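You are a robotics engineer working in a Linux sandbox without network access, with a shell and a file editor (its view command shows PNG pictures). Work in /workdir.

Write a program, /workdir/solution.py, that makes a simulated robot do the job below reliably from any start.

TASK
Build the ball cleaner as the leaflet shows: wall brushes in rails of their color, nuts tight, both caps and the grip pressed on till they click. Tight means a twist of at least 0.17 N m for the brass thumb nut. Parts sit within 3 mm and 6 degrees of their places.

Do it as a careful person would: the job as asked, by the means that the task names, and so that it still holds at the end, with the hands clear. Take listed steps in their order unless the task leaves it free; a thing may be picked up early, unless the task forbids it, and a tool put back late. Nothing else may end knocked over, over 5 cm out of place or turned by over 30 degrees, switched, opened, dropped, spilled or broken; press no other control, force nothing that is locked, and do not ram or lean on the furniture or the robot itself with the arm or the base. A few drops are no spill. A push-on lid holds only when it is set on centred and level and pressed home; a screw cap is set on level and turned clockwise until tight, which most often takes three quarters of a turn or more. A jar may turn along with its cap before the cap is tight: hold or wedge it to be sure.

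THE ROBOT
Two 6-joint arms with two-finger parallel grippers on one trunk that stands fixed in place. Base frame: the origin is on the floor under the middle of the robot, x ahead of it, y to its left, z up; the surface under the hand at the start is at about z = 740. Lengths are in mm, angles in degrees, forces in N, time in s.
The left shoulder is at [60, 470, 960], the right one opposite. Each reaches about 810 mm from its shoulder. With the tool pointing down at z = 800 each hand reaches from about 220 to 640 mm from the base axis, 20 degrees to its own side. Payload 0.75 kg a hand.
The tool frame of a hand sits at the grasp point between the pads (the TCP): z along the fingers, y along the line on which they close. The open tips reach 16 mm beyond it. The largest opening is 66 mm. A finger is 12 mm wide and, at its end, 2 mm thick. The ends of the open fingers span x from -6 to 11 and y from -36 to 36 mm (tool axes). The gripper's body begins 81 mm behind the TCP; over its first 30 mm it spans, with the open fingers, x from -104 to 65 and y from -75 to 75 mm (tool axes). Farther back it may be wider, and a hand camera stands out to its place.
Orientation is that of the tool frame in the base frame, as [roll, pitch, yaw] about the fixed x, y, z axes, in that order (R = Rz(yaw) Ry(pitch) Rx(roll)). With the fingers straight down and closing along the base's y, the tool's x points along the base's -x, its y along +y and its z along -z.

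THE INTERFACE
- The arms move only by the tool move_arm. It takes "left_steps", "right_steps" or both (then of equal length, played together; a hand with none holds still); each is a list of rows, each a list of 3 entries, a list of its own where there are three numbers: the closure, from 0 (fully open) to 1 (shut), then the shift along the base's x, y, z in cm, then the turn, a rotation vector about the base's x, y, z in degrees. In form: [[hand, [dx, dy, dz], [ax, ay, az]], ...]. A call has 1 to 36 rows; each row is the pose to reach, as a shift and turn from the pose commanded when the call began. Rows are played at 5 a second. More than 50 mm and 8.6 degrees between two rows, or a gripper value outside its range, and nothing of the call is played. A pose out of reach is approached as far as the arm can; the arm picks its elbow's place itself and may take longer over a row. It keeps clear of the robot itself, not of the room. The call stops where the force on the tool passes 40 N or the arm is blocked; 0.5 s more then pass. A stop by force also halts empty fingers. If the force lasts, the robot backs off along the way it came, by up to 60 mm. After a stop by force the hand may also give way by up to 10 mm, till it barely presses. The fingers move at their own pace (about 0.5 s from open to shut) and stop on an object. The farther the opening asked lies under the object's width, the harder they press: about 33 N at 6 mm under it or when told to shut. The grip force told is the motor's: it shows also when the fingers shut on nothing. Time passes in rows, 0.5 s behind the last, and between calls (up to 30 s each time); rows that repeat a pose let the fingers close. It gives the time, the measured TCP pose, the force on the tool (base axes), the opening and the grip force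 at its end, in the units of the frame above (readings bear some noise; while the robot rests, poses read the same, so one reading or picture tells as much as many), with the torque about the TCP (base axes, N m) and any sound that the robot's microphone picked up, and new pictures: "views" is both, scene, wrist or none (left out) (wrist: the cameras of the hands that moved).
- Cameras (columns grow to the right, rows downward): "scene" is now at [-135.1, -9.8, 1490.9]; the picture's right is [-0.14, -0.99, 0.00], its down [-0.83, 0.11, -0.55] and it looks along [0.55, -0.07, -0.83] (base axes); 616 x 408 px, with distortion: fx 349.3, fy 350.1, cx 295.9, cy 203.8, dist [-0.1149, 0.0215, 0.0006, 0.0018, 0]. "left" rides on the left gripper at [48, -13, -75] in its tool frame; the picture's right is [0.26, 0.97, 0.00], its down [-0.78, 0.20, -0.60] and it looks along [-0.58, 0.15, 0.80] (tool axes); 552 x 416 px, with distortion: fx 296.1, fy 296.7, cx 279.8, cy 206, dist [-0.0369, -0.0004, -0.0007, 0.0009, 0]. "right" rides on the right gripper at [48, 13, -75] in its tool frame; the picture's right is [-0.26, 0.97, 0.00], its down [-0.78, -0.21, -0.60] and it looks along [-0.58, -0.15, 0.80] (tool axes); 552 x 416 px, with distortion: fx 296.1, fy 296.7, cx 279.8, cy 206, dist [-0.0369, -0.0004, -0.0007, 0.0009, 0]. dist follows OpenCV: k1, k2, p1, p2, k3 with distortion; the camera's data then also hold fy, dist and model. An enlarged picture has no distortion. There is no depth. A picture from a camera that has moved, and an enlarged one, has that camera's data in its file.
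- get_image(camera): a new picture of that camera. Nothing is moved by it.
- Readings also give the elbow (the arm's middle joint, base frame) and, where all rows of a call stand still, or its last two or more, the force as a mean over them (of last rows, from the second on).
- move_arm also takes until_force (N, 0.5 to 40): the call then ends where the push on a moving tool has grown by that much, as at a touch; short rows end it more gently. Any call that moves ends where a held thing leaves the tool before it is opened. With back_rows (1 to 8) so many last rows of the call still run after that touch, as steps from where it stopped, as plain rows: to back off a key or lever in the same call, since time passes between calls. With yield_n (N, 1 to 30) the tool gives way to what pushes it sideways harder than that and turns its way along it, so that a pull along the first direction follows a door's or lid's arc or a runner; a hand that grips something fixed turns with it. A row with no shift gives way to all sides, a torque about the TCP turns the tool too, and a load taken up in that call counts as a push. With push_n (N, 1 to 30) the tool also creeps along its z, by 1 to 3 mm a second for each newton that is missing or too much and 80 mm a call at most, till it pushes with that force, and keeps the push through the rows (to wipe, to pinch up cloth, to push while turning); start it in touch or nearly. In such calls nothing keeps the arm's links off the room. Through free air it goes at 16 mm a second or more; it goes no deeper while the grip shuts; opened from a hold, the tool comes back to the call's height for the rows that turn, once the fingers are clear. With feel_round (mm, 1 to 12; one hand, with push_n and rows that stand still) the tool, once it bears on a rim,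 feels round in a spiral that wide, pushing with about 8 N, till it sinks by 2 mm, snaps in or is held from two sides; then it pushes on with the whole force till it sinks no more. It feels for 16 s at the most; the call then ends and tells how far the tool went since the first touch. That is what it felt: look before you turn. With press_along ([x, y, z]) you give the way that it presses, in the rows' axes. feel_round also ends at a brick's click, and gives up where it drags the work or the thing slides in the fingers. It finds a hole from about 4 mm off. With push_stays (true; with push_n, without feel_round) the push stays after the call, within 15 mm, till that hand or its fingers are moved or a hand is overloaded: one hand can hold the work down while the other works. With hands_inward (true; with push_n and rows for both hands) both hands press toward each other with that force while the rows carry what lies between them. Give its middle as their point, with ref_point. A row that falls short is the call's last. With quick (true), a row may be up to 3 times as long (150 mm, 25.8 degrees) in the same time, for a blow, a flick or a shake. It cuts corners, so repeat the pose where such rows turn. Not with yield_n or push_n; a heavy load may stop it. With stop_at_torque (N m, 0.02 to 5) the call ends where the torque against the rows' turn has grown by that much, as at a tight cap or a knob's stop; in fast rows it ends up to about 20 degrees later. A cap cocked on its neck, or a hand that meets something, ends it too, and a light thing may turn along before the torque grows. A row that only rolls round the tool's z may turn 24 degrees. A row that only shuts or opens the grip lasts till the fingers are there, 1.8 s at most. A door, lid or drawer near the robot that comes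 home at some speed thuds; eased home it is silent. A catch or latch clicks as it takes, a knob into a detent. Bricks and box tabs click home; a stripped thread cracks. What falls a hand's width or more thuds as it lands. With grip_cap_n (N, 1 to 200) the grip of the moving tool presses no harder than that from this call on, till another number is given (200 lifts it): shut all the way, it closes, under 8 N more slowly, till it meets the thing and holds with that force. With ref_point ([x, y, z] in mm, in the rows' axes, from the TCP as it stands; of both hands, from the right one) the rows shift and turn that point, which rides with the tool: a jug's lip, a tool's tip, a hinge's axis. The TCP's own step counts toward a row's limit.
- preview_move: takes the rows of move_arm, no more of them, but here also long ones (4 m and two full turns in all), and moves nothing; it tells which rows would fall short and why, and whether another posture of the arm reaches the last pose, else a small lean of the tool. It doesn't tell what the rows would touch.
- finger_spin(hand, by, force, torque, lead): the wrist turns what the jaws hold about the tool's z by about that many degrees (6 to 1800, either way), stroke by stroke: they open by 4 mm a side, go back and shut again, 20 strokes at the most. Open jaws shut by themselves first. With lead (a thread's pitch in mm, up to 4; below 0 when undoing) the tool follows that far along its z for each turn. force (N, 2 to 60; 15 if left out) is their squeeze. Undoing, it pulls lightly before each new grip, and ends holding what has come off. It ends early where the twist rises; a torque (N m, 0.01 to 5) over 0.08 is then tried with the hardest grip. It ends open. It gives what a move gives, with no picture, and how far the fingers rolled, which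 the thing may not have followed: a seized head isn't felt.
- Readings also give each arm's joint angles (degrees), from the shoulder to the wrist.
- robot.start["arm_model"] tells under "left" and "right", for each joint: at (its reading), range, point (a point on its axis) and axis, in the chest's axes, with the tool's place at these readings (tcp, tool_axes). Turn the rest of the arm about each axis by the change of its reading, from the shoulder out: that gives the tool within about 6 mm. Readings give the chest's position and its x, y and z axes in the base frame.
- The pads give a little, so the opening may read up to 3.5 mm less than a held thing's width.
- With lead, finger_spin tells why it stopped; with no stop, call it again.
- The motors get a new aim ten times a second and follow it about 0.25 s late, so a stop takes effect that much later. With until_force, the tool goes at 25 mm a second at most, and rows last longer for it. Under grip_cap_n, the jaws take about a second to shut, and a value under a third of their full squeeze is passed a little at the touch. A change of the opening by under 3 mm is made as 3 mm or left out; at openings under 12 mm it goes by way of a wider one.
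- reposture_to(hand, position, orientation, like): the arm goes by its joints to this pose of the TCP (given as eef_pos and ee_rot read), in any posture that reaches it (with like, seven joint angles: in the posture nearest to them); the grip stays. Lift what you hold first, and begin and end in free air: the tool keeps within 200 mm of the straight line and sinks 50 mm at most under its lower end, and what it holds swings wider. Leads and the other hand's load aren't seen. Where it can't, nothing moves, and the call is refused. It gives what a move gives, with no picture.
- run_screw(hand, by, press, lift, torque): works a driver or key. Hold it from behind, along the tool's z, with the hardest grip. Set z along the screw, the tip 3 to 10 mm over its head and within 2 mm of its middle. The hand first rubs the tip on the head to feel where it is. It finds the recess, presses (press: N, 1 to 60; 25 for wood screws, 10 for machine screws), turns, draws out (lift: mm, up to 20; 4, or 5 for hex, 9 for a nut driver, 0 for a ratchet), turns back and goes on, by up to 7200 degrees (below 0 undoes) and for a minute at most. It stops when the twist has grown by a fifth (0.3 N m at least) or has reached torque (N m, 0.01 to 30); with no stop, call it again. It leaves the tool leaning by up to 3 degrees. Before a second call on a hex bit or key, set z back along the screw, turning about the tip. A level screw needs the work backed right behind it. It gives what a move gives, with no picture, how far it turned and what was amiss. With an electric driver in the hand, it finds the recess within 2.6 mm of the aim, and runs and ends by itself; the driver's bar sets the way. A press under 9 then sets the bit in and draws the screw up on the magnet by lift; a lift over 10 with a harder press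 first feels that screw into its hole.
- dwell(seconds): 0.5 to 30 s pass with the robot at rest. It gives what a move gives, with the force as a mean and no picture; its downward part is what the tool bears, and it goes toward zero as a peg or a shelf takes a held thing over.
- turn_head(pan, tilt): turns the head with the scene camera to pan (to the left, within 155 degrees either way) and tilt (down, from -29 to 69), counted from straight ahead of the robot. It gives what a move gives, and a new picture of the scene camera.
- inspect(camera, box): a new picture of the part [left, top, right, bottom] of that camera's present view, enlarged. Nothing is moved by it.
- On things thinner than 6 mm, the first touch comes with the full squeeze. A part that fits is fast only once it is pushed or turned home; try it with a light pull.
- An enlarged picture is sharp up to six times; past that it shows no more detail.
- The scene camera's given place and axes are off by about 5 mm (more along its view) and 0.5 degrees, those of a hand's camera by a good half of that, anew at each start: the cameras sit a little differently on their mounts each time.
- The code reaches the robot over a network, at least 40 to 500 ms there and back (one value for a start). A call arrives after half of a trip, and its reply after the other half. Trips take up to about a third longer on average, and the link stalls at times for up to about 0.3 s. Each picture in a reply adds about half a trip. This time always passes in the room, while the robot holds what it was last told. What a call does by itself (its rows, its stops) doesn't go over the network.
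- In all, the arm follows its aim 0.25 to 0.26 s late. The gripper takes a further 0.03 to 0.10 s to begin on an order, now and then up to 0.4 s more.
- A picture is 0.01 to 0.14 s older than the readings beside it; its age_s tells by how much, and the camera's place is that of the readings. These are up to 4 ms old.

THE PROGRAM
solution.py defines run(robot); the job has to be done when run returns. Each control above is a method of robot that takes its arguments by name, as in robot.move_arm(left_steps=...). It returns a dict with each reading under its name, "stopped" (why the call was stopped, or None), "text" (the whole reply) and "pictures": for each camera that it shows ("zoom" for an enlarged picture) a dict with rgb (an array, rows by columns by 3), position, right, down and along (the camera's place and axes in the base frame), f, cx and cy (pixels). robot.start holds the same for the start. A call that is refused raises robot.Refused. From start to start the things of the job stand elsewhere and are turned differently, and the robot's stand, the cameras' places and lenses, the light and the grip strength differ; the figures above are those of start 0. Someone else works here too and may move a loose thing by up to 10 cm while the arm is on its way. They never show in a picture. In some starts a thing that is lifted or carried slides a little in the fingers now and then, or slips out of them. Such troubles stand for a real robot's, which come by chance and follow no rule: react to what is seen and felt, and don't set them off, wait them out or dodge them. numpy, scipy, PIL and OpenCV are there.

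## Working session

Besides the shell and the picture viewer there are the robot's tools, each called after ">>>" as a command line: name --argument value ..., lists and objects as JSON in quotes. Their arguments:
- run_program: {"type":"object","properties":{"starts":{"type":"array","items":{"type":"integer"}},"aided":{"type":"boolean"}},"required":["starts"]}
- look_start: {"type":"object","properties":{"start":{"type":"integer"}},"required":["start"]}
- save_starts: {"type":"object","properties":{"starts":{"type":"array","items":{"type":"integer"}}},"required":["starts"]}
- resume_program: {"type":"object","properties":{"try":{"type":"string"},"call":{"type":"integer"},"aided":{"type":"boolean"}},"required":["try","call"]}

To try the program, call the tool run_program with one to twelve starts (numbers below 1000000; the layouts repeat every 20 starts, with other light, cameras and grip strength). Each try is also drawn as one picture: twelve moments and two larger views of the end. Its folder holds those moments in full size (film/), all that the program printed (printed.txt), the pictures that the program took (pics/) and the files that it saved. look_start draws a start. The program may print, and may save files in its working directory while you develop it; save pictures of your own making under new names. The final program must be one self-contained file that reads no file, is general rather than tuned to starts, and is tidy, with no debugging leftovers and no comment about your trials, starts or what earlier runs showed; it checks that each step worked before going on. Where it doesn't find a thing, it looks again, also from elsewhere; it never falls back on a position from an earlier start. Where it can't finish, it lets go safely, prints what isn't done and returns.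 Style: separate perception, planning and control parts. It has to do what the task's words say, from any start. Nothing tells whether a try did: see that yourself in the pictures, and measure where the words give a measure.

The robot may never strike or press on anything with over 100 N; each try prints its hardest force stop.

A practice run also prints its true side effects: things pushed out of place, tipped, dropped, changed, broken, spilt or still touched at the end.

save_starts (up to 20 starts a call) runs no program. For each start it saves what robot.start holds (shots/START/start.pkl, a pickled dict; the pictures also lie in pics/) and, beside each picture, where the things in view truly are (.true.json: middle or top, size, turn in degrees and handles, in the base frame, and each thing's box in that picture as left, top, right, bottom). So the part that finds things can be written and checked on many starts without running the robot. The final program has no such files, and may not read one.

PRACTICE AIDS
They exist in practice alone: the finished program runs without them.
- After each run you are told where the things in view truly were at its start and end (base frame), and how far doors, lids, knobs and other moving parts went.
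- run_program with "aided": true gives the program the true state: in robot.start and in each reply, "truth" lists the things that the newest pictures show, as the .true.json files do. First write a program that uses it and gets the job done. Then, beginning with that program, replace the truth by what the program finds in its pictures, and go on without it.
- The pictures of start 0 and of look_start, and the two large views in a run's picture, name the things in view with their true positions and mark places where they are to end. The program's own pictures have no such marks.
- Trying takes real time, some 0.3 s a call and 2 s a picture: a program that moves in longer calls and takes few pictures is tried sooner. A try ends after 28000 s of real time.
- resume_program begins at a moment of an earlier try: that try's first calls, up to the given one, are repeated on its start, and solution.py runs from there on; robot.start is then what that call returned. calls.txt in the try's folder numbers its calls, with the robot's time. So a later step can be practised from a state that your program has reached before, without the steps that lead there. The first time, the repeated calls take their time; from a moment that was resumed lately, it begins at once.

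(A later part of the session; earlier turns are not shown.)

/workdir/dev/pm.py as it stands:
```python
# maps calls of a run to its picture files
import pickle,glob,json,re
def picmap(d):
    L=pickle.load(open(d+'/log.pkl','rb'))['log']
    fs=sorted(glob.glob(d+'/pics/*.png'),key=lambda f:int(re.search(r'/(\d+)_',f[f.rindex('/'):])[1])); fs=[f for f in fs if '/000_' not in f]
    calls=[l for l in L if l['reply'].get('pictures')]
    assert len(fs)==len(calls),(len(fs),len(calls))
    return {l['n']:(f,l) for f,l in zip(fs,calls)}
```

```bash
cd /workdir; cat src/g_skills.py src/h_job.py
```

```text
# =============================================================================
# Control: moves that are guided by pictures
# =============================================================================

# Sideways offsets at which a part is tried on its seat, one after another.
PROBES = np.array([(0, 0)] * 3 + [polar(0.8 + 0.11 * i, 137.5 * i) for i in range(15)])
# The crank's square is also tried at these turns.
PROBE_TURNS = np.diff([0, 0, 0, 0, 5, -5, 0, 10, -10, 5, -5, 0, 15, -15, 0, 20, -20, 10, 0])
CRANK_PLAY = spread(0.3, 0.3, 0.5, 2, 0.3, 3)
PRESS_FORCES = (10, 15, 19, 23, 28, 33)
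ROLL, STROKES, DROP_PER_STROKE, NUT_SQUEEZE = 160, 14, 0.9, 22
# In N m: the rise that ends a stroke, the twist that is aimed at, and the least that is tight beyond the friction.
NUT_RISE, NUT_TWIST, NUT_TIGHT = 0.19, 0.39, 0.3
NEAREST_AIM = 222.0
CLEARANCE = 22.0


class Skills:
    """Carrying, taking, setting in, pressing and screwing, on top of the arms and the scene."""

    def __init__(self, body, scene):
        self.body, self.scene = body, scene

    def held(self, arm):
        return next((thing for thing in self.scene.things if thing.parent is arm.tool), None)

    def holder(self, part):
        return next((arm for arm in self.body.arms if part.parent is arm.tool), None)

    def outline(self, arm):
        """Points of the fingertips and of what they hold, in the tool's frame."""
        tips = np.array([(3, side * (arm.width / 2 + 3), 17) for side in (-1, 1)])
        part = self.held(arm)
        return tips if part is None else np.vstack([tips, apply(inverse(arm.tool.pose), part.corners)])

    def bulk(self, arm):
        return np.vstack([self.outline(arm), PALM_CORNERS])

    def raised(self, arm, goal, lowest):
        """A pose over `goal` with all of the hand and its load above a height, drawn in to stay in reach."""
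        goal = lifted(goal, max(0, lowest - apply(goal, self.bulk(arm))[:, 2].min()))
        while arm.stretch(goal) > arm.REACH:
            inward = (arm.shoulder - apply(goal, (0, 0, -200))) * (1, 1, 0)
            goal = pose(3 * inward / np.linalg.norm(inward)) @ goal
        return goal

    def route(self, arm, goal):
        """Postures that take the hand up, over all that stands on its way, and down to a pose."""
        end = arm.posture(goal)
        if end is None:
            raise Mishap(f"the {arm.side} arm cannot reach {goal[:3, 3].round()}")
        swept = np.vstack([apply(arm.tool_at(joints), self.bulk(arm)) for joints in np.linspace(arm.joints, end, 20)])
        lowest = self.scene.table.pose[2, 3] + CLEARANCE
        for thing in self.scene.things:
            corners = thing.corners
            near = np.all((swept > corners.min(0) - 45)[:, :2] & (swept < corners.max(0) + 45)[:, :2], axis=1)
            if thing.parent is not arm.tool and np.any(near & (swept[:, 2] < corners[:, 2].max() + 60)):
                lowest = max(lowest, corners[:, 2].max() + CLEARANCE)
        rise = arm.line(self.raised(arm, arm.tool.pose, lowest), partly=True)
        sink = arm.line(self.raised(arm, goal, lowest), end, partly=True)[::-1]
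        middle = [arm.posture(self.raised(arm, arm.tool_at(joints), lowest), joints)
                  for joints in np.linspace(rise[-1], sink[0], 16)[1:-1]]
        return rise + [joints for joints in middle if joints is not None] + sink

    def parking(self, arms):
        """Ways to the side of the table for those of some arms that are not there."""
        goals = {arm: hand_pose((340, arm.sign * 540, 960)) for arm in arms}
        return {arm: self.route(arm, goal) for arm, goal in goals.items()
                if np.linalg.norm((arm.tool.pose - goal)[:3, 3]) > 60}

    def move(self, ways, speed=32, free=True):
        """Follows ways, and checks that nothing stopped the arms and that they still hold their loads."""
        stopped = self.body.follow(ways, speed, free) if ways else None
        for arm in ways:
            part = self.held(arm)
            if part is not None and (arm.width < part.grasp.width - 6 or "left the tool" in str(stopped)):
                part.lose()
                raise Mishap(f"the {part.name} slipped out of the fingers")
        if stopped:
            for arm, way in ways.items():
                arm.setbacks.append(arm.tool_at(way[-1]))
            raise Mishap(f"a move was stopped: {stopped}")

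    def park(self):
        """Lets go of what the hands only pinch, and takes them out of the way."""
        for arm in self.body.arms:
            if self.held(arm) is None and arm.opening < arm.width - 1:
                self.body.grip(arm, arm.width + 10)
        self.move(self.parking(self.body.arms))

    def travel(self, arm, goal):
        """Takes a hand to a pose, with the other one out of its way."""
        ways = self.parking([other for other in self.body.arms if other is not arm])
        if arm.sign * goal[1, 3] < 120:
            self.move(ways)
            ways = {}
        self.move({arm: self.route(arm, goal), **ways})

    def settle(self, arm, goal, within=1.0, tries=3):
        """Goes straight to a pose and trims until the fingertips and their load are there within some mm."""
        points = self.outline(arm)
        for _ in range(tries):
            miss = apply(goal, points) - apply(arm.tool.pose, points)
            if np.linalg.norm(miss * (1, 1, 0.4), axis=1).max() < within:
                return
            self.move({arm: arm.line(goal)}, 12)
            if (arm.tool.pose - goal)[2, 3] > 3 and arm.force[2] > 9:
                arm.lose_aim()
                arm.setbacks.append(goal)
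                raise Mishap("something is in the way")

    def rise(self, arm, height):
        self.move({arm: arm.line(self.raised(arm, lifted(arm.tool.pose, height), 0), partly=True)}, 12)

    def look(self, arm, *things, twice=False):
        """Measures things with what they stand on; the head looks too if asked, at wide loads, and in doubt."""
        base, target, load = things[0].root, things[-1], self.held(arm)
        order = list(dict.fromkeys([base, *self.scene.turning_with(things[0]), *things]))
        shot = self.scene.hand_shot(arm)
        views = [{thing: self.scene.measure(shot, thing) for thing in order}]
        if twice or False in (views[0][base], views[0][target]) or target is load and load.size > 200:
            shot = self.scene.zoom(np.vstack([thing.corners for thing in order]))
            views.append({thing: self.scene.measure(shot, thing) for thing in order})
        if base is self.scene.tub and not views[0][base] and views[-1][base] is False:
            raise Mishap("the tub is not where it was")
        if not any(view[target] for view in views) and any(view[target] is False for view in views):
            if target is load:
                load.loosen(load.doubt)
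            else:
                target.miss()
            raise Mishap(f"the {target.name} is not where it was")

    def peer(self, arm, goal):
        """A picture from an empty hand at a pose."""
        arm.opening = OPEN
        self.travel(arm, goal)
        shot = self.scene.hand_shot(arm)
        for base in self.scene.things:
            if base.name in BASES:
                self.scene.measure(shot, base)
        return shot

    def approach(self, arm, thing, grasp):
        """Brings the fingers just over a thing, looking at it on the way."""
        arm.opening = grasp.opening
        above = np.clip(thing.top - (thing.pose @ grasp.frame)[2, 3], -6, 14) + 12
        self.travel(arm, lifted(thing.pose @ grasp.tool, above + 25))
        self.look(arm, thing)
        self.settle(arm, lifted(thing.pose @ grasp.tool, above), 1.5)
        self.look(arm, thing)
        thing.grasp = grasp

    def holding(self, arm, thing):
        """Tells whether shut fingers are as far apart as a thing is wide."""
        return abs(arm.width + 1.3 - thing.grasp.width) < 4

    def pinch(self, arm, thing):
        """Shuts the fingers on a thing that they have approached."""
        self.settle(arm, thing.pose @ thing.grasp.tool, 1.2)
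        self.body.grip(arm, 0)
        thing.root.loosen(standing(1.5, 0.5))
        if not self.holding(arm, thing):
            thing.miss()
            arm.setbacks.append(arm.tool.pose)
            raise Mishap(f"the fingers missed the {thing.name}")

    def take(self, arm, part):
        """Takes a part and lifts it straight up, off what holds it."""
        self.pinch(arm, part)
        part.ride_on(arm.tool)
        grasp = part.grasp
        part.doubt = carried(grasp.frame, spread(3, 0.3, 3, 1, 6, 2))
        part.loosen(carried(grasp.frame, spread(0.7, 3, 0.7, 3, 1.5, 3 if grasp.flat else 1)))
        off = pose_twist(inverse(grasp.frame) @ grasp.tool @ part.local @ grasp.frame)
        fixed = [1, 3, 5] if grasp.flat else [1, 3]
        part.constrain(adjoint(inverse(grasp.frame))[fixed], -off[fixed], [0.25, 0.7, 1.0][:len(fixed)])
        arm.unsure += 0.15 ** 2
        self.rise(arm, 28)
        self.look(arm, part)

    def lower(self, arm, part, place, aside=(0, 0)):
        """Lowers a held part in short steps, so that it never bears hard on anything; returns its offset."""
        lowest = place.leave - 3
        while True:
            height = max(place.offset_of(part)[2] - 7, lowest)
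            self.move({arm: arm.line(place.tool_for(part, height, aside))}, 5, free=False)
            offset = place.offset_of(part)
            if offset[2] > height + (2.2 if arm.force[2] > 4.5 else 5.5) or height == lowest:
                return offset

    def hover(self, arm, part, place):
        """Brings a held part over its seat, and looks at both."""
        self.travel(arm, place.tool_for(part, place.entry + HOVER))
        part.loosen(0.03 * part.doubt)
        self.look(arm, place.base, part)

    def insert(self, arm, part, place):
        """Brings a part down from over its seat; where it catches, it is lifted and tried anew."""
        height, drift = place.entry, np.zeros(2)
        for count, probe in enumerate(PROBES):
            if part.name == "crank":
                place.base.shift(upright(yaw=PROBE_TURNS[count]))
            inside = height < place.entry - 4
            aside = probe if inside else probe - drift
            self.move({arm: arm.line(place.tool_for(part, height + (2.5 if inside else 6.5), aside))}, 12)
            if count % 3 == 0:
                part.loosen(0.03 * part.doubt if count else 0)
                self.look(arm, place.base, part, twice=count > 0)
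            if not inside:
                self.move({arm: arm.line(place.tool_for(part, height + 2.5, aside))}, 12)
            offset = self.lower(arm, part, place, aside)
            if offset[2] < place.leave + 2.5:
                return
            height = min(offset[2], place.entry + 3)
            drift += (np.clip(offset[:2] - aside, -1.5, 1.5) - drift) / (count + 2)
        raise Mishap(f"the {part.name} does not go in")

    def set_down(self, arm, part, place):
        """Lays a held part on the table."""
        self.travel(arm, place.tool_for(part, 25))
        self.look(arm, part)
        self.settle(arm, place.tool_for(part, 7), 1.5)
        self.lower(arm, part, place)
        self.release(arm, part, place)
        part.doubt = carried(pose(rotation=place.seat[:3, :3].T), standing(4, 3))

    def back_off(self, arm, thing):
        """Opens the fingers round a thing, rises clear of it and looks at it."""
        self.body.grip(arm, thing.grasp.width + 8)
        self.rise(arm, min(thing.top - apply(arm.tool.pose, PINCH)[2], 20) + 25)
        self.look(arm, thing)

    def release(self, arm, part, place):
        """Lets go of a part at a place, and measures how it sits."""
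        yaw = 2 if part.period else 0.01
        sitting = lifted(place.seat, 0 if part.fast else place.rest)
        part.put(place.base, sitting, spread(0.7, 0.7, 2 + (place.leave - place.rest) / 4, 1, 1, yaw))
        part.doubt = spread(2, 2, 4 + place.leave / 2, 3, 3, 2.5 * yaw)
        part.root.loosen(standing(0.7, 0.3))
        self.back_off(arm, part)
        play = min(2, 100 / part.size)
        part.doubt = CRANK_PLAY if part.name == "crank" else spread(0.5, 0.5, 0.5, play, play, min(play, yaw))

    def bear_down(self, arm, part, touch):
        """Pushes straight down from a pose, harder and harder, until a part clicks home."""
        clicks = self.body.clicks
        self.move({arm: arm.line(lifted(touch, -2))}, 5, free=False)
        for force in PRESS_FORCES:
            posture = arm.line(lifted(touch, (arm.tool.pose - touch)[2, 3]))[-1]
            if self.body.clicks > clicks or self.body.strain(arm, posture + arm.straining((0, 0, -force))):
                break
        part.fast |= self.body.clicks > clicks
        self.body.strain(arm, arm.joints)
        part.root.loosen(standing(0.7, 0.3))

    def poke(self, arm, part, grasp):
        """Presses on the top of a part with shut fingers."""
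        self.approach(arm, part, grasp)
        touch = part.pose @ grasp.tool
        self.settle(arm, lifted(touch, 4), 0.8)
        self.bear_down(arm, part, touch)
        part.loosen(spread(0.5, 0.5, 3, 1, 1, 0.01))
        self.rise(arm, 25)

    def steer(self, arm, grip, grasp, press):
        """Pinches the grip, presses it down its pin if told to, and points the crank as in the leaflet."""
        self.approach(arm, grip, grasp)
        self.pinch(arm, grip)
        crank, rotor = grip.parent, grip.parent.parent
        if press:
            self.bear_down(arm, grip, arm.tool.pose)
            grip.shift(pose((0, 0, CRANK_TOP - grip.local[2, 3])))
        rotor.shift(upright(yaw=-yaw_of(rotor.local @ crank.local)))
        for _ in range(2):
            self.move({arm: arm.line(grip.pose @ grasp.tool)}, 5, free=False)
        rotor.loosen(spread(0.3, 0.3, 0.3, 1, 1, 2))
        crank.loosen(spread(0.3, 0.3, 0.5, 1.5, 0.5, 1))
        grip.loosen(spread(0.2, 0.2, 1.5, 0.5, 0.5, 0.01))
        self.back_off(arm, grip)

    def stroke(self, arm, nut, place):
        """Rolls the open hand back round a nut, and turns the nut on; tells whether it began to hold against that."""
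        arm.opening = nut.grasp.width + 10
        self.body.roll(arm, -ROLL, grip_cap_n=FULL_SQUEEZE)
        self.look(arm, nut)
        height = np.clip(place.offset_of(nut)[2], 0, place.leave)
        yaw = yaw_of(inverse(place.pose) @ arm.tool.pose @ inverse(nut.grasp.tool))
        goal = place.pose @ upright(z=height, yaw=yaw) @ nut.grasp.tool
        self.settle(arm, goal, 0.8, 2)
        arm.opening = 0
        sinking = arm.leading(arm.line(lifted(goal, -1.5)))[-1]
        stopped = self.body.roll(arm, ROLL, 18, sinking, grip_cap_n=NUT_SQUEEZE, stop_at_torque=NUT_RISE)
        nut.shift(pose((0, 0, -min(height, DROP_PER_STROKE))))
        nut.loosen(spread(0.1, 0.1, 0.7, 0.3, 0.3, 0.01))
        nut.root.loosen(standing(1, 0.5))
        return bool(stopped) or arm.twist > NUT_RISE + 0.05 or not self.holding(arm, nut)

    def wrench(self, arm, nut):
        """Takes a nut anew and twists it in small steps, past a pair of its flats; returns the greatest torque."""
        self.back_off(arm, nut)
        self.approach(arm, nut, nut.grasp)
        self.pinch(arm, nut)
        twists = [0]
        while twists[-1] < NUT_TWIST and self.holding(arm, nut) and (len(twists) < 11 or twists[-1] > max(twists[:-1])):
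            self.body.roll(arm, arm.sense * arm.aim[5] + 5)
            twists.append(arm.twist)
        self.body.strain(arm, arm.joints)
        return max(twists)

    def screw(self, arm, nut, grasp, place):
        """Turns a nut down its stud in strokes of the wrist, and makes it tight."""
        nut.fast = True
        self.approach(arm, nut, grasp)
        tight = any(self.stroke(arm, nut, place) and self.wrench(arm, nut) > NUT_TIGHT for _ in range(STROKES))
        self.back_off(arm, nut)
        if not tight or place.offset_of(nut)[2] > 3:
            raise Mishap(f"the {nut.name} does not get tight")

    def draw(self, arm, tool):
        """Draws what the fingers pinch to a pose, leading it by as much as it lags, and lets the arm go slack."""
        lag = np.zeros(6)
        for _ in range(4):
            aims = [joints + lag for joints in arm.paced(arm.line(tool), 12)]
            aims = [aim for aim in aims if arm.chain.links(aim)[0][0, 3] > NEAREST_AIM]
            if not aims or self.body.play({arm: aims}) or np.linalg.norm((arm.tool.pose - tool)[:2, 3]) < 5:
                break
            lag = 0.9 * (arm.aim - arm.joints)
        self.body.strain(arm, arm.joints)

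    def drag(self, arm, tub, grasp, goal):
        """Slides the tub over the table."""
        self.approach(arm, tub, grasp)
        self.pinch(arm, tub)
        self.draw(arm, goal @ grasp.tool)
        moved = inverse(tub.parent.pose) @ arm.tool.pose @ inverse(grasp.tool)
        tub.put(tub.parent, upright(*moved[:2, 3], 0, yaw_of(moved)), standing(8, 6))
        self.back_off(arm, tub)


# =============================================================================
# The job: the leaflet's steps, each checked and tried again where needed
# =============================================================================

TRIES = 8
CRANK_SLACKS, CRANK_LIMIT = (2, 2.5, 3.5, 3.5), 4.5
# The tub may wander this far from the workplace before it is drawn back.
TUB_SLACK = 40


class Job:
    """Builds the ball cleaner; `fitted` lists the parts that are done, each with its step."""

    def __init__(self, robot):
        belief = Belief()
        self.body = Body(robot, belief)
        self.scene = Scene(self.body, belief)
        self.planner = Planner(self.body.arms, self.scene)
        self.skills = Skills(self.body, self.scene)
        self.fitted = []

    def views(self, last):
        """Yields shots with the area to search in each: round a spot and all over, from the head and the hands."""
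        for area in [Area(last, (130, 130))] + TILES:
            yield self.scene.zoom(on_table(area, 30), 25), area
        tub = self.scene.tub.pose[:2, 3]
        spots = [last, tub] + [tub + polar(140, angle) for angle in (0, 90, -90)] \
            + [board.pose[:2, 3] for board in self.scene.named("board")]
        for arm, goal, spot in self.planner.lookouts(spots):
            yield self.skills.peer(arm, goal), Area(spot, (110, 110))

    def find(self, thing, seats):
        """Clears the view, checks where all things are, and searches for one that is missing."""
        last = thing.pose[:2, 3]
        hints = [seat for seat in seats if np.linalg.norm(seat[:2, 3] - last) < 20]
        for survey in SURVEYS[:3]:
            self.skills.park()
            self.scene.survey(*survey)
            if thing.parent or any(self.scene.hunt(thing, *view, hints) for view in self.views(last)):
                return
        raise Halt(f"the {thing.name} is nowhere to be seen")

    def persist(self, action, thing, *step):
        """Does something with a thing, for a step of the leaflet or not, and tries it again after a mishap."""
        mishap = None
        for _ in range(TRIES):
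            try:
                if mishap or not thing.parent:
                    self.find(thing, self.planner.sitting_poses(thing, *step) if step else [])
                    self.fetch(self.scene.tub, TUB_SLACK)
                return action(thing, *step)
            except Mishap as trouble:
                print(f"Trouble: {trouble}.")
                mishap = trouble
        raise Halt(mishap)

    def empty_hands(self):
        """Sets down on the table what the hands hold."""
        for arm in self.body.arms:
            part = self.skills.held(arm)
            if part is not None:
                self.skills.set_down(arm, part, self.planner.place(arm, part, []))

    def fetch(self, tub, slack=12):
        """Draws the tub to the workplace if it is farther from there than `slack`; a long pull also turns it."""
        goal = self.scene.table.pose @ WORKPLACE
        for _ in range(3):
            distance = np.linalg.norm((tub.pose - goal)[:2, 3])
            if tub.parent and distance > slack:
                self.empty_hands()
                arm, grasp = self.planner.hold(tub, self.planner.handles(distance))
                self.skills.drag(arm, tub, grasp, goal if distance > FAR else pose(goal[:3, 3], tub.pose[:3, :3]))

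    def carry(self, part, step):
        """Takes a part to its seat, or to a stop on the way; a close look at it may end that early."""
        arm = self.skills.holder(part)
        if arm is None:
            try:
                arm, grasp = self.planner.pick(part, step)
            except Mishap:
                part.miss()
                raise
            self.skills.approach(arm, part, grasp)
            doubtful = part.name == "rotor" or part.fallen and part.name in WALL_BRUSHES
            if self.planner.seat_of(part, step) or doubtful and self.scene.realign(self.scene.hand_shot(arm), part):
                return
            self.skills.take(arm, part)
        place = self.planner.place(arm, part, self.planner.seats(part, step))
        if place.base is self.scene.table:
            self.skills.set_down(arm, part, place)
            return
        self.skills.hover(arm, part, place)
        if not self.scene.recheck(part):
            clicks = self.body.clicks
            self.skills.insert(arm, part, place)
            part.fast = self.body.clicks > clicks
            self.skills.release(arm, part, place)

    def press_home(self, part):
        """Presses a part on, and any other one that has come off meanwhile, until all have clicked."""
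        pressed = list(dict.fromkeys([part] + [other for other, step in self.fitted[::-1] if step.finish == "pressed"]))
        for target in pressed[:1] + pressed:
            if self.body.clicks < len(pressed) and target.name == "grip":
                arm, grasp = self.planner.hold(target, swivels(target))
                self.skills.steer(arm, target, grasp, press=True)
            elif self.body.clicks < len(pressed):
                arm, grasp = self.planner.hold(target, pokes(target))
                self.skills.poke(arm, target, grasp)
        if self.body.clicks < len(pressed):
            raise Mishap(f"the {part.name} does not click")

    def point_crank(self, grip):
        """Turns the crank by its grip until it points as in the leaflet; once it is capped, only if it must."""
        capped = any(step.part == "shaft cap" for _, step in self.fitted)
        for slack in CRANK_SLACKS[2 * capped:]:
            if self.planner.crank_error(grip.parent) > slack:
                arm, grasp = self.planner.hold(grip, swivels(grip))
                self.skills.steer(arm, grip, grasp, press=False)
        if self.planner.crank_error(grip.parent) > CRANK_LIMIT:
            raise Mishap("the crank does not point as in the leaflet")

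    def fit(self, part, step):
        """Does what is still to do for a step."""
        for _ in range(5):
            if not part.fast and (self.skills.holder(part) or not self.planner.seat_of(part, step)):
                self.carry(part, step)
        if not part.fast:
            place = self.planner.seat_of(part, step)
            if place is None:
                raise Mishap(f"the {part.name} does not sit right")
            part.ride_on(place.base)
        if step.finish == "screwed":
            arm, grasp = self.planner.hold(part, SPINS)
            place = min(self.planner.seats(part, step), key=lambda place: np.linalg.norm(place.offset_of(part)))
            self.skills.screw(arm, part, grasp, place)
        if step.finish == "pressed":
            self.press_home(part)
        if part.name == "grip":
            self.point_crank(part)

    def do(self, step):
        spare = [part for part in self.scene.kit
                 if part.name == step.part and all(part is not other for other, _ in self.fitted)]
        part = max(spare, key=lambda part: part.pose[0, 3] if part.parent else 0)
        self.persist(self.fit, part, step)
        self.fitted.append((part, step))

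    def prepare(self):
        """Finds the kit, from more sides as long as something is missing, and brings the tub within reach."""
        for arm in self.body.arms:
            self.scene.calibrate(arm, Picture(self.body.robot.start["pictures"][arm.side]))
        self.skills.park()
        for survey in SURVEYS:
            self.scene.survey(*survey)
            if not self.scene.missing:
                break
        self.persist(self.fetch, self.scene.tub)

    def check(self):
        """Points the crank anew and presses its cap anew if they need it, and looks the cleaner over."""
        for part, step in self.fitted[-2:]:
            self.persist(self.fit, part, step)
        self.skills.park()
        shot = self.scene.review(self.scene.tub)
        gone = [part.name for part, _ in self.fitted[::-1] if self.scene.measure(shot, part) is False]
        if gone:
            raise Halt(f"not to be seen in its place: {', '.join(gone)}")

    def build(self):
        self.prepare()
        for step in LEAFLET:
            self.do(step)
        self.check()

    def wind_up(self):
        """Sets down what is still held, and takes the hands out of the way."""
        for _ in range(3):
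            try:
                self.empty_hands()
                self.skills.park()
                return
            except Halt as trouble:
                print(f"Trouble: {trouble}.")


def run(robot):
    job = Job(robot)
    try:
        job.build()
        print("The ball cleaner is built.")
    except Halt as reason:
        job.wind_up()
        print(f"Stopped: {reason}.")
        for step in LEAFLET[len(job.fitted):]:
            print(f"Not done: the {step.part}.")
```

```bash
cd /workdir; cat dev/seg.sh; cat dev/y3.py; cat dev/h2.py; cat dev/h4.py; cat dev/pf.py; head -c 3000 dev/harness.py
```

```text
#!/bin/bash
# seg.sh RUN k [lines]: the k-th step of a run, in short
awk -v k=$2 '/######## STEP/{n++} n==k' runs/$1/say.txt | grep -E "STEP|DEV DROP|HUNT.*True|TRUE|APPROACH|MISHAP|SET DOWN|CONTEST|RELEASED|GIVEN|in hand|grip (left|right) 0|REALIGN True|out of reach" | sed -e "s/'size': \[[^]]*\], //; s/'name': '[a-z ]*', //; s/, 'foot_top_z.*//; s/  */ /g" | uniq | cut -c1-170 | head -${3:-30}
def main(robot):
    k = layout(robot); job = Job(robot); say('layout', k); CAP[0] = 1000
    rng = np.random.default_rng(int(abs(robot.start['left_force'][0] * 1000 + robot.start['right_force'][1] * 100)) + k)
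    job.prepare()
    todo = [['red wall brush', 'blue wall brush', 'red wall brush'], ['floor brush', 'rotor', 'crank', 'grip', 'shaft cap'], ['seal ring', 'lid', 'nut', 'nut', 'port cap', 'bushing']][k % 3]
    Skills.screw = lambda *a: True
    for step in steps(*todo):
        if step.part not in ('floor brush', 'seal ring', 'lid'): DROPS[step.part] = [int(rng.integers(3, 10))]
        t0 = robot.time; say('######## STEP', step.part)
        try:
            job.do(step); print('OK', step.part, round(robot.time - t0))
        except Halt as h:
            say('GIVEN UP', h); print('GIVEN UP', step.part, h); job.wind_up()
    finish(job)
TRIES = 5
# offline hunts with a pick: python3 dev/h2.py NAME RUN:n:x:y:half ...
import time
src=open('/workdir/dev/h1.py').read(); exec(src[:src.index("if __name__")])
name=sys.argv[1]
for arg in sys.argv[2:]:
    d,n,x,y,h=arg.split(':'); n,x,y,h=int(n),int(x),int(y),int(h); D,M=load('runs/'+d)
    job=scene_at(D,M,n,name); sc=job.scene; thing=[t for t in sc.kit if t.name==name][0]
    for t in sc.things:
        if t.name in ('floor brush','rotor','lid') and np.linalg.norm((t.pose-sc.tub.pose)[:2,3])<30: t.parent=sc.tub; t.local=inverse(sc.tub.pose)@sc.table.pose@t.local
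    shot=Shot(picture(M,n),sc.head); t0=time.time(); sc.good_score=0.84
    found=sc.sightings(shot,thing,Area(np.array([x,y]),(h,h)),all_stances(thing))
    print(arg,f'{time.time()-t0:.0f}s',' | '.join(f"{s.score:.2f} {(s.ground@s.stance.rest)[:3,3].round()} t{tilt_of(s.ground@s.stance.rest):.0f}" for s in found[:4]))
    if sc.accept(thing,found):
        print('  ->',thing.pose[:3,3].round(1),round(yaw_of(thing.pose)),round(tilt_of(thing.pose)),f'{time.time()-t0:.0f}s')
        try:
            step=[s for s in LEAFLET if s.part==name][0]; arm,g=job.planner.pick(thing,step); print('  pick',arm.side,g.frame[:3,3].round(),round(yaw_of(g.frame)),'lean',round(180-tilt_of(g.tool)),'direct',bool(job.planner.direct(thing,job.planner.seats(thing,step))),f'{time.time()-t0:.0f}s')
        except Halt as e: print('  ',e)
# per-stance results: python3 dev/h4.py NAME RUN:n:x:y:half h,t h,t ...
import time
src=open('/workdir/dev/h1.py').read(); exec(src[:src.index("if __name__")])
name=sys.argv[1]
d,n,x,y,h=sys.argv[2].split(':'); n,x,y,h=int(n),int(x),int(y),int(h); D,M=load('runs/'+d)
job=scene_at(D,M,n,name); sc=job.scene; thing=[t for t in sc.kit if t.name==name][0]
shot=Shot(picture(M,n),sc.head)
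for a in sys.argv[3:]:
    hh,t=map(float,a.split(',')); st=Stance(pose(hh*UP,turn((0,t,0))),ASLANT_SLACK,True); t0=time.time()
    seeds=list(islice(sc.seeds(shot,sc.white,thing,Area(np.array([x,y]),(h,h)),st),5)); t1=time.time()
    out=[]
    for g,cov in seeds:
        s=sc.judge(shot,sc.white,thing,st,g,cov); G=shot.camera.pose@g; P=s.ground@st.rest
        f=fit(shot.picture,[(thing.model,st.rest)],inverse(shot.camera.pose)@s.ground,np.eye(6)*.01,sc.blockers(shot))
        out.append(f"{G[:2,3].round()} y{yaw_of(G):.0f} > {s.score:.2f} sh{f.share:.2f} in{colour_fit(shot.picture,sc.white,thing.model,inverse(shot.camera.pose)@P)[0]:.2f} {P[:3,3].round()} t{tilt_of(P):.0f}")
    print(a,f'{t1-t0:.1f}s+{time.time()-t1:.1f}s'); print('   '+'\n   '.join(out[:3]))
# python3 dev/pf.py RUN:n ... -> picture files
import sys,pickle,glob,os
exec(open('/workdir/dev/pm.py').read())
for a in sys.argv[1:]:
    d,n=a.split(':'); print(picmap('runs/'+d)[int(n)][0])
# ---- development harness ----
import pickle, os, sys, time as _time, json, traceback
np.set_printoptions(precision=2, suppress=True, linewidth=170)
LOG = []
CAP = [1e9]
class TimeUp(Exception): pass
class Recorder:
    def __init__(s, robot):
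        s._r = robot; s.start = robot.start; s.Refused = robot.Refused; s.n = 0; s.time = robot.start.get('time'); s.truth = robot.start.get('truth')
    def __getattr__(s, name):
        def f(**kw):
            if s.time > CAP[0]: raise TimeUp()
            r = getattr(s._r, name)(**kw); s.n += 1; s.time = r.get('time', s.time); s.truth = r.get('truth', s.truth)
            LOG.append(dict(n=s.n, name=name, args=kw, reply={k: ({c: {a: b for a, b in p.items() if a != 'rgb'} for c, p in v.items()} if k == 'pictures' else v) for k, v in r.items()}))
            extra = [l for l in r['text'].splitlines() if not l.startswith(('time', 'left_', 'right_', 'chest', 'head', 'left joints', 'right joints', 'stops so far'))]
            if name not in ('inspect', 'get_image', 'turn_head') and (extra or r['stopped']): say('   >>', name, r['stopped'], '||', ' | '.join(extra)[:700])
            return r
        return f
REC = None
_out = []
def say(*a):
    _out.append(f"[{REC.n} {REC.time}] " + ' '.join(str(x) for x in a))
def overlay(pic, members, T, bl, col, im=None, scale=2):
    if im is None: im = cv2.resize(np.ascontiguousarray(pic.rgb[:, :, ::-1]), None, fx=scale, fy=scale, interpolation=cv2.INTER_CUBIC)
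    o = Outline(pic, members, T, bl, limit=1500)
    if len(o):
        for u, v in pic.project(apply(T, o.points)):
            cv2.circle(im, (int(((u + .5) * scale - .5) * 4), int(((v + .5) * scale - .5) * 4)), 4, col, -1, cv2.LINE_AA, 2)
    return im
_match = Scene.match
_ims = {}
FITS = []
def match(self, shot, frame, members, blockers, least, doubt=None):
    t0 = _time.process_time()
    prior = frame.seen_from(shot.camera)[0]
    f = _match(self, shot, frame, members, blockers, least, doubt)
    name = getattr(frame, 'name', 'fingers'); cam = 'scene' if shot.camera is self.head else [a.side for a in self.body.arms if a.camera is shot.camera][0]
    tw = pose_twist(inverse(prior) @ f.pose)
    say(f"  fit {cam} {name}{'+' if len(members) > 1 else ''} share {f.share:.2f} n {f.count} twist {tw.round(1)} {_time.process_time() - t0:.1f}s", '' if f.share >= least else 'REJECTED')
    key = f"{REC.n:03d}_{cam}"
    im = overlay(shot.picture, members, f.pose, blockers, ((255, 0, 255) if len(members) > 1 else (0, 255, 255)) if f.share >= least else (0, 0, 255), _ims.get(key))
    _ims.clear(); _ims[key] = im
    cv2.imwrite(f"o_{key}.jpg", im, [cv2.IMWRITE_JPEG_QUALITY, 88])
    FITS.append(dict(n=REC.n, cam=cam, name=name, pose=f.pose, cov=f.cov, share=f.share, joints={a.side: a.joints for a in self.body.arms}, aim={a.side: a.aim for a in self.body.arms}, width={a.side: a.width for a in self.body.arms}, world=frame.pose, campose=shot.camera.pose, group=len(members)))
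    return f
Scene.match = match
def truth_p
```

```bash
cd /workdir; cat dev/common.py; cat dev/h1.py; cat dev/h5.py
```

```text
_follow = Body.follow
def follow(self, ways, speed, free=True):
    r = _follow(self, ways, speed, free)
    for a, w in ways.items():
        say(f"move {a.side[0]} by {(a.tool_at(w[-1]) - a.tool_at(w[0]))[:3,3].round(1)} off {(a.tool.pose - a.tool_at(w[-1]))[:3,3].round(1)} Fz {a.force[2]} w {a.width}" + ('' if free else ' C'))
    return r
Body.follow = follow
_grip = Body.grip
def grip(self, a, opening):
    _grip(self, a, opening); say('grip', a.side, a.opening, '->', a.width, a.squeeze, a.force)
Body.grip = grip
_strain = Body.strain
def strain(self, a, aim):
    r = _strain(self, a, aim); say('  strain', a.tool.pose[:3, 3].round(1), 'F', a.force, 'T', a.torque, 'w', a.width, 'clicks', self.clicks); return r
Body.strain = strain
_roll = Body.roll
def roll(self, a, angle, *b, **k):
    r = _roll(self, a, angle, *b, **k); say('  ROLL to', round(angle, 1), 'STOP' if r else '', 'J7', a.joints[5].round(1), 'aim', a.aim[5].round(1), 'pos', a.tool.pose[:3, 3].round(1), 'F', a.force, 'T', a.torque, 'w', a.width, a.squeeze); return r
Body.roll = roll
def truths():
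    out = []
    for t in REC.truth or []:
        n, T = truth_pose(t)
        if n: out.append((n, T, t))
    return out
def say_truth(scene, *names):
    T = truths(); tub = [p for n, p, _ in T if n == 'tub']
    for n, p, t in T:
        if n in names:
            q = inverse(tub[0]) @ p if tub and n != 'tub' else p
            if n == 'tub' or not tub or np.linalg.norm(q[:2, 3]) < 130: say('   TRUTH', n, q[:3, 3].round(1), round(yaw_of(q), 1), {k: v for k, v in t.items() if k not in ('name', 'centre', 'yaw', 'box', 'camera', 'size')})
_lower = Skills.lower
def lower(self, arm, part, place, aside=(0, 0)):
    say('  before lower', pose_twist(inverse(place.pose) @ part.pose).round(1), 'aside', np.round(aside, 1))
    h = _lower(self, arm, part, place, aside)
    say('  LOWERED', part.name, h.round(1), pose_twist(inverse(place.pose) @ part.pose)[3:].round(1), 'F', arm.force)
    return h
Skills.lower = lower
_approach = Skills.approach
def approach(self, arm, part, grasp):
    t = part.pose @ grasp.tool
    say('===== APPROACH', part.name, arm.side, grasp.frame[:3, 3].round(), 'yaw', round(yaw_of(grasp.frame)), 'lean', round(180 - tilt_of(grasp.tool)), 'tilt', round(180 - tilt_of(t)), 'w', grasp.width, 'at', part.pose[:3, 3].round())
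    _approach(self, arm, part, grasp)
Skills.approach = approach
_take = Skills.take
def take(self, arm, part):
    _take(self, arm, part); say('  in hand', pose_twist(part.grasp.tool @ part.local).round(1))
Skills.take = take
_release = Skills.release
def release(self, arm, part, place):
    try: _release(self, arm, part, place)
    finally:
        say('  RELEASED', part.name, pose_twist(inverse(place.pose) @ part.pose).round(1)); say_truth(self.scene, part.name, 'rotor' if place.base is not part.root else '')
Skills.release = release
_steer = Skills.steer
def steer(self, arm, grip, grasp, press):
    crank = grip.parent
    try: _steer(self, arm, grip, grasp, press)
    finally:
        say('  STEERED', press, 'clicks', self.body.clicks, 'crank', pose_twist(inverse(self.scene.tub.pose) @ crank.pose).round(1), 'grip', pose_twist(grip.local).round(1)); say_truth(self.scene, 'rotor', 'crank', 'grip')
Skills.steer = steer
_screw = Skills.screw
def screw(self, arm, nut, grasp, place):
    try: _screw(self, arm, nut, grasp, place)
    finally: say('  SCREWED', place.offset_of(nut).round(1)); say_truth(self.scene, 'nut', 'tub', 'lid')
_wrench = Skills.wrench
def wrench(self, arm, nut):
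    r = _wrench(self, arm, nut); say('  WRENCHED', round(r, 2)); say_truth(self.scene, 'nut'); return r
Skills.wrench = wrench
Skills.screw = screw
_drag = Skills.drag
def drag(self, arm, tub, grasp, goal):
    _drag(self, arm, tub, grasp, goal); say('  DRAGGED', tub.pose[:3, 3].round(1), round(yaw_of(tub.pose), 1)); say_truth(self.scene, 'tub')
Skills.drag = drag
_survey = Scene.survey
def survey(self, *a):
    t0 = _time.process_time(); _survey(self, *a)
    say('SURVEY', f'{_time.process_time() - t0:.0f}s', 'missing', [t.name for t in self.missing], '; '.join(f"{t.name} {t.pose[:3, 3].round()} {yaw_of(t.pose):.0f}" for t in self.things if not t.rides_on(self.tub)))
Scene.survey = survey
_accept = Scene.accept
def accept(self, thing, sightings):
    top = sorted(sightings, key=lambda s: -s.score)[:4]
    say('  SIGHT', thing.name, ' | '.join(f"{s.score:.2f} {s.ground[:3, 3].round()} y{yaw_of(s.ground):.0f} t{tilt_of(s.stance.rest):.0f}" for s in top))
    return _accept(self, thing, sightings)
Scene.accept = accept
_realign = Scene.realign
def realign(self, shot, thing):
    r = _realign(self, shot, thing); say('  REALIGN', r); return r
Scene.realign = realign
_contest = contest
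def contest(*a):
    r = _contest(*a); say('  CONTEST', round(float(r), 2)); return r
_mishap = Halt.__init__
def mishap(self, *a):
    _mishap(self, *a); say('MISHAP' if isinstance(self, Mishap) else 'HALT', *a)
Halt.__init__ = mishap
def layout(robot):
    import glob
    tub = lambda things: np.array([t['centre'] for t in things if 'tub' in t['name']][0])
    return int(np.argmin([np.abs(tub(json.load(open(glob.glob(f'/workdir/shots/{i}/pics/*scene.true.json')[0]))['things']) - tub(robot.start['truth'])).sum() for i in range(20)]))
def steps(*names):
    return [next(s for s in LEAFLET if s.part == n) for n in names]
def finish(job):
    job.skills.park(); tub = job.scene.tub; job.scene.measure(job.scene.zoom(np.vstack([tub.corners, tub.corners + 50 * UP])), tub); say_truth(job.scene, *KIT)
final_run = run
def run(robot): dev_run(robot, main)
DROPS = {}
_insert0 = Skills.hover
def insert0(self, arm, part, place):
    if DROPS.get(part.name):
        share = DROPS[part.name].pop(0)
        self.move(self.parking([o for o in self.body.arms if o is not arm]))
        aims = arm.leading(arm.paced(self.route(arm, place.tool_for(part, place.entry + HOVER)), 32)); n = min(share, len(aims) - 2)
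        rows = arm.rows(aims[:n + 2])
        for r in rows[n - 1:]: r[0] = float(max(0, 1 - (part.grasp.width + 8) / 66))
        self.body.call('move_arm', **{f'{arm.side}_steps': rows}); arm.lose_aim(); self.body.grip(arm, 0)
        say('DEV DROP', part.name, 'from', part.pose[:3, 3].round()); part.lose()
        raise Mishap(f'the {part.name} was let go')
    _insert0(self, arm, part, place)
Skills.hover = insert0
_hunt = Scene.hunt
def hunt(self, thing, shot, area, hints):
    t0 = _time.process_time(); r = _hunt(self, thing, shot, area, hints)
    say('  HUNT', thing.name, np.round(area.middle), r, thing.pose[:3, 3].round(1), 'tilt', round(tilt_of(thing.pose)), f'{_time.process_time() - t0:.0f}s')
    for n, p, t in truths():
        if n == thing.name and np.linalg.norm(p[:2, 3] - area.middle) < 220: say('    TRUE', {k: v for k, v in t.items() if k not in ('box', 'camera')})
    return r
Scene.hunt = hunt
_set_down = Skills.set_down
def set_down(self, arm, part, place):
    say('  SET DOWN', part.name, place.pose[:3, 3].round(), 'tilt', round(tilt_of(place.pose))); _set_down(self, arm, part, place)
Skills.set_down = set_down
# replays the hunts of a run offline: python3 dev/h1.py RUN_DIR [name]
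import sys,glob,json,re,types
exec(''.join(open(f).read() for f in sorted(glob.glob('/workdir/src/*.py'))))
exec(open('/workdir/dev/pm.py').read())
from PIL import Image
np.set_printoptions(precision=2,suppress=True,linewidth=170)
def load(d):
    D=pickle.load(open(d+'/log.pkl','rb')); M=picmap(d); return D,M
def picture(M,n):
    f,l=M[n]; data=dict(list(l['reply']['pictures'].values())[0]); data['rgb']=np.array(Image.open(f).convert('RGB')); return Picture(data)
def scene_at(D,M,n,lost):
    start=dict(D['start']); start['pictures']={s:dict(json.load(open(glob.glob(M[min(M)][0].rsplit('/',1)[0]+f'/000_{s}.json')[0])),rgb=np.zeros((416,552,3),np.uint8)) for s in('left','right')}
    robot=types.SimpleNamespace(start=start); job=Job(robot); sc=job.scene
    reply=[l['reply'] for l in D['log'] if l['n']<=n and 'left_eef_pos' in l['reply']][-1]
    for a in job.body.arms: a.read(reply)
    fits=[f for f in D['fits'] if f['n']<=n and f['share']>0.45]
    head=[f for f in fits if f['cam']=='scene'][-1]['campose']
    nh=max(l['n'] for l in D['log'] if l['n']<=n and l['name']=='turn_head')
    sc.overview=picture(M,nh); sc.neck.put(None,head,np.eye(6)*.01); sc.white=table_colour(Shot(sc.overview,sc.head))
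    for t in sc.kit:
        if t.name==lost: continue
        for f in fits[::-1]:
            if f['name']==t.name and not any(o.parent and o.name==t.name and (np.linalg.norm((o.pose-f['world'])[:3,3])<(40 if t.name!='board' else 200)) for o in sc.kit):
                t.put(sc.table,inverse(sc.table.pose)@f['world'],np.eye(6)); break
    return job
if __name__=='__main__':
    d=sys.argv[1]; name=sys.argv[2]; D,M=load(d)
    _cf=colour_fit; _fit=fit; info={}
    for arg in sys.argv[3:]:
        n,x,y=map(int,arg.split(','))
        job=scene_at(D,M,n,name); sc=job.scene; thing=[t for t in sc.kit if t.name==name][0]
        l=M[n][1]; cam=sc.head
        if l['name']=='get_image':
            arm=[a for a in job.body.arms if a.side==l['args']['camera']][0]; cam=arm.camera
            cp=[f for f in D['fits'] if f['n']==n][-1]['campose']; cam.local=inverse(arm.tool.pose)@cp
        shot=Shot(picture(M,n),cam)
        stances=[laid_out(thing)]+[Stance(r,FALLEN_SLACK,True) for r in rests(name)]
        white=sc.white if cam is sc.head else table_colour(shot)
        for s in sc.sightings(shot,thing,Area(np.array([x,y]),(15,15) if cam is sc.head else (110,110)),stances)[:3]:
            g=inverse(cam.pose)@s.ground; i,b=colour_fit(shot.picture,white,thing.model,g@s.stance.rest)
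            f=fit(shot.picture,[(thing.model,s.stance.rest)],g,np.eye(6)*.01,sc.blockers(shot))
            print(n,f'{s.score:.2f} share {f.share:.2f} n {f.count} in {i:.2f} beside {b:.2f}',s.ground[:3,3].round(),round(yaw_of(s.ground)),round(tilt_of(s.stance.rest)))
# all forced drops of a wide part: python3 dev/h5.py NAME RUN ...   (first view, and the false-positive scores of the tiles)
import time,ast
src=open('/workdir/dev/h1.py').read(); exec(src[:src.index("if __name__")])
name=sys.argv[1]; tiles='-t' in sys.argv
for d in [a for a in sys.argv[2:] if a!='-t']:
    lines=open(f'runs/{d}/say.txt').read().splitlines(); i=[k for k,l in enumerate(lines) if 'DEV DROP '+name in l]
    if not i: continue
    lines=lines[i[0]:]; n0=int(re.match(r'\[(\d+)',[l for l in lines if 'SURVEY' in l][0])[1]); D,M=load('runs/'+d)
    hunts=[l for l in lines if 'HUNT '+name in l]; x,y=map(float,re.search(r'HUNT [a-z ]+\[ *(\S+) +(\S+?) *\]',hunts[0]).groups())
    tr=[l for l in lines if 'TRUE' in l]; tr=ast.literal_eval(tr[0][tr[0].index('{'):]) if tr else {}
    views=[(n0+1,Area(np.array([x,y]),(130,130)))]
    if tiles:
        views=[(int(re.match(r'\[(\d+)',a)[1])+1,t) for a,t in zip(hunts,TILES) if ' False ' in a][:6]
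    for n,area in views:
        job=scene_at(D,M,n,name); sc=job.scene; thing=[t for t in sc.kit if t.name==name][0]
        for t in sc.things:
            if t.name in ('floor brush','rotor','seal ring') and np.linalg.norm((t.pose-sc.tub.pose)[:2,3])<30: t.parent=sc.tub; t.local=inverse(sc.tub.pose)@sc.table.pose@t.local
        shot=Shot(picture(M,n),sc.head); t0=time.time(); sc.good_score=0.84
        found=sc.sightings(shot,thing,area,all_stances(thing)); P=lambda s:(s.ground@s.stance.rest)
        other=[s for s in found if np.linalg.norm((P(s)-P(found[0]))[:2,3])>25]
        txt=f'{d} {n} {time.time()-t0:.0f}s '+' | '.join(f"{s.score:.2f} {P(s)[:3,3].round()} t{tilt_of(P(s)):.0f}" for s in found[:1]+other[:1])
        if sc.accept(thing,found): txt+=f'  -> {apply(thing.pose,(thing.model.low+thing.model.high)/2).round()} y{yaw_of(thing.pose):.0f} t{tilt_of(thing.pose):.0f}'
        print(txt,'TRUE',tr.get('centre'),tr.get('yaw',0)+90,tr.get('tilt'),flush=True)
```

```bash
cd /workdir; echo 140; dev/seg.sh 032_start140 3 10; grep -n "SIGHT red" runs/032_start140/say.txt | tail -22 | head -8 | cut -c1-200; echo 146; dev/seg.sh 032_start146 3 8;  echo 149; dev/seg.sh 032_start149 1 24; dev/seg.sh 032_start149 2 20
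```

```text
140
[182 400.9] ######## STEP red wall brush
[182 400.9] ===== APPROACH red wall brush left [-1. 0. 55.] yaw 0 lean 18 tilt 18 w 40 at [463. 190. 750.]
[188 411.0] grip left 0 -> 38.9 30.3 [-0.1 -0.8 4.9]
[190 412.4] in hand [ 1.3 -1.1 1.9 -1. -1.2 0.1]
[192 416.6] grip left 0 -> 0.0 23.0 [-3.7 3.9 0.3]
[192 416.6] DEV DROP red wall brush from [429. 154. 868.]
[192 416.6] MISHAP the red wall brush was let go
[201 421.4] TRUE {'centre': [346.0, 94.0, 748.0], 'yaw': -45.0, 'tilt': 90
[205 421.4] TRUE {'centre': [346.0, 94.0, 748.0], 'yaw': -45.0, 'tilt': 90
[205 421.4] TRUE {'centre': [331.0, -77.0, 786.0], 'yaw': -132.0, 'tilt': 1
130:[66 111.1]   SIGHT red wall brush 
132:[69 111.1]   SIGHT red wall brush 0.23 [ 199. -565.  739.] y93 t90 | -0.39 [ 456. -380.  749.] y79 t0 | -0.41 [ 454. -380.  749.] y-146 t0 | -0.46 [ 464. -383.  749.] y-155 t0
134:[73 111.1]   SIGHT red wall brush -0.27 [556. 206. 747.] y132 t90 | -0.30 [472. 176. 749.] y110 t0 | -0.36 [480. 163. 749.] y-180 t90 | -0.40 [546. 204. 749.] y101 t90
138:[77 111.1]   SIGHT red wall brush -0.15 [593. 355. 763.] y-157 t90 | -0.18 [530. 188. 749.] y1 t0 | -0.23 [584. 366. 762.] y172 t90 | -0.24 [583. 360. 773.] y67 t90
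141:[81 111.1]   SIGHT red wall brush -0.42 [ 454. -380.  749.] y-146 t0 | -0.47 [ 460. -395.  749.] y146 t0 | -0.47 [ 476. -383.  750.] y-35 t90 | -0.54 [ 531. -336.  783.] y-158 t90
147:[83 234.2]   SIGHT red wall brush 1.34 [554. 206. 751.] y-56 t90 | 1.00 [553. 208. 753.] y124 t90 | -0.26 [551. 216. 746.] y31 t90 | -0.30 [534. 217. 749.] y137 t0
349:[201 421.4]   SIGHT red wall brush 0.14 [343.  96. 743.] y45 t90 | 0.12 [343.  96. 743.] y-135 t90 | -0.07 [346.  96. 748.] y45 t90 | -0.07 [347.  96. 746.] y-136 t90
352:[205 421.4]   SIGHT red wall brush 0.14 [343.  96. 743.] y45 t90 | 0.13 [343.  96. 743.] y-135 t90 | 0.12 [345.  96. 740.] y-135 t90 | -0.07 [346.  96. 748.] y45 t90
146
[190 347.4] ######## STEP red wall brush
[190 347.4] ===== APPROACH red wall brush left [-1. 0. 55.] yaw 0 lean 18 tilt 18 w 40 at [464. 188. 749.]
[196 369.1] grip left 0 -> 38.7 33.4 [-0.9 1.4 3.8]
[198 370.5] in hand [ 1.1 0.1 0.3 0.1 -1.5 -0. ]
[200 374.9] grip left 0 -> 0.0 25.8 [-3.6 3.6 0.5]
[200 374.9] DEV DROP red wall brush from [422. 147. 867.]
[200 374.9] MISHAP the red wall brush was let go
[209 379.9] TRUE {'centre': [353.0, 197.0, 748.0], 'yaw': -16.0, 'tilt': 90
149
[40 96.7] ######## STEP red wall brush
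[40 96.7] ===== APPROACH red wall brush left [-1. 0. 55.] yaw 0 lean 18 tilt 18 w 40 at [601. 187. 748.]
[47 109.8] grip left 0 -> 38.8 32.8 [-1.9 1.3 1.9]
[49 111.5] in hand [ 1.4 -0.5 1.7 -0.4 -1.4 -0. ]
[51 116.5] grip left 0 -> 0.0 25.0 [-4.2 4.3 0.1]
[51 116.5] DEV DROP red wall brush from [535. 140. 869.]
[51 116.5] MISHAP the red wall brush was let go
[60 122.2] CONTEST 0.0
[60 122.2] HUNT red wall brush [535. 140.] True [494.5 265. 759.5] tilt 93 17s
[60 122.2] TRUE {'centre': [459.0, 186.0, 779.0], 'yaw': -90.0, 'tilt': 0
[60 122.2] TRUE {'centre': [525.0, 258.0, 757.0], 'yaw': 78.0, 'tilt': 90
[60 122.2] MISHAP no hand can bring the red wall brush to its place
[68 146.1] CONTEST 0.0
[68 146.1] HUNT red wall brush [494. 265.] True [553.5 254.4 756. ] tilt 87 9s
[68 146.1] TRUE {'centre': [459.0, 186.0, 779.0], 'yaw': -90.0, 'tilt': 0
[68 146.1] TRUE {'centre': [525.0, 258.0, 757.0], 'yaw': 78.0, 'tilt': 90
[68 146.1] MISHAP no hand can bring the red wall brush to its place
[76 161.6] CONTEST 0.0
[76 161.6] HUNT red wall brush [553. 254.] True [494.4 265.1 759.5] tilt 93 9s
[76 161.6] TRUE {'centre': [459.0, 186.0, 779.0], 'yaw': -90.0, 'tilt': 0
[76 161.6] TRUE {'centre': [525.0, 258.0, 757.0], 'yaw': 78.0, 'tilt': 90
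[76 161.6] MISHAP no hand can bring the red wall brush to its place
[84 177.5] CONTEST 0.0
[84 177.5] HUNT red wall brush [494. 265.] True [553.4 254.5 756.1] tilt 87 9s
[84 177.5] ######## STEP blue wall brush
[84 177.5] ===== APPROACH blue wall brush left [-1. 0. 55.] yaw 0 lean 34 tilt 34 w 40 at [670. 187. 748.]
[94 207.9] grip left 0 -> 38.9 32.4 [ 0.5 -1.5 -0.6]
[96 209.5] in hand [ 2.4 -0.3 3.1 -0.3 -1. -0.2]
[98 214.7] grip left 0 -> 0.0 25.8 [ 8.4 -7.1 0.6]
[98 214.7] DEV DROP blue wall brush from [521. 55. 866.]
[98 214.7] MISHAP the blue wall brush was let go
[107 221.0] CONTEST -0.44
[107 221.0] REALIGN True
[107 221.0] HUNT blue wall brush [521. 55.] True [623.2 126.6 751.7] tilt 98 8s
[107 221.0] TRUE {'centre': [528.0, 187.0, 779.0], 'yaw': -90.0, 'tilt': 0
[107 221.0] TRUE {'centre': [654.0, 125.0, 753.0], 'yaw': -90.0, 'tilt': 90
[107 221.0] ===== APPROACH blue wall brush left [-4. 0. 6.] yaw 0 lean 140 tilt 44 w 40 at [623. 127. 752.]
[114 245.9] CONTEST -0.54
[114 245.9] REALIGN True
[114 245.9] ===== APPROACH blue wall brush left [-4. 0. 54.] yaw 180 lean 40 tilt 44 w 40 at [677. 126. 743.]
[121 253.5] CONTEST 0.7
[123 258.2] grip left 0 -> 0.0 26.0 [ 2.9 -3.4 -0.5]
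[123 258.2] MISHAP the fingers missed the blue wall brush
[132 265.1] CONTEST 0.74
```

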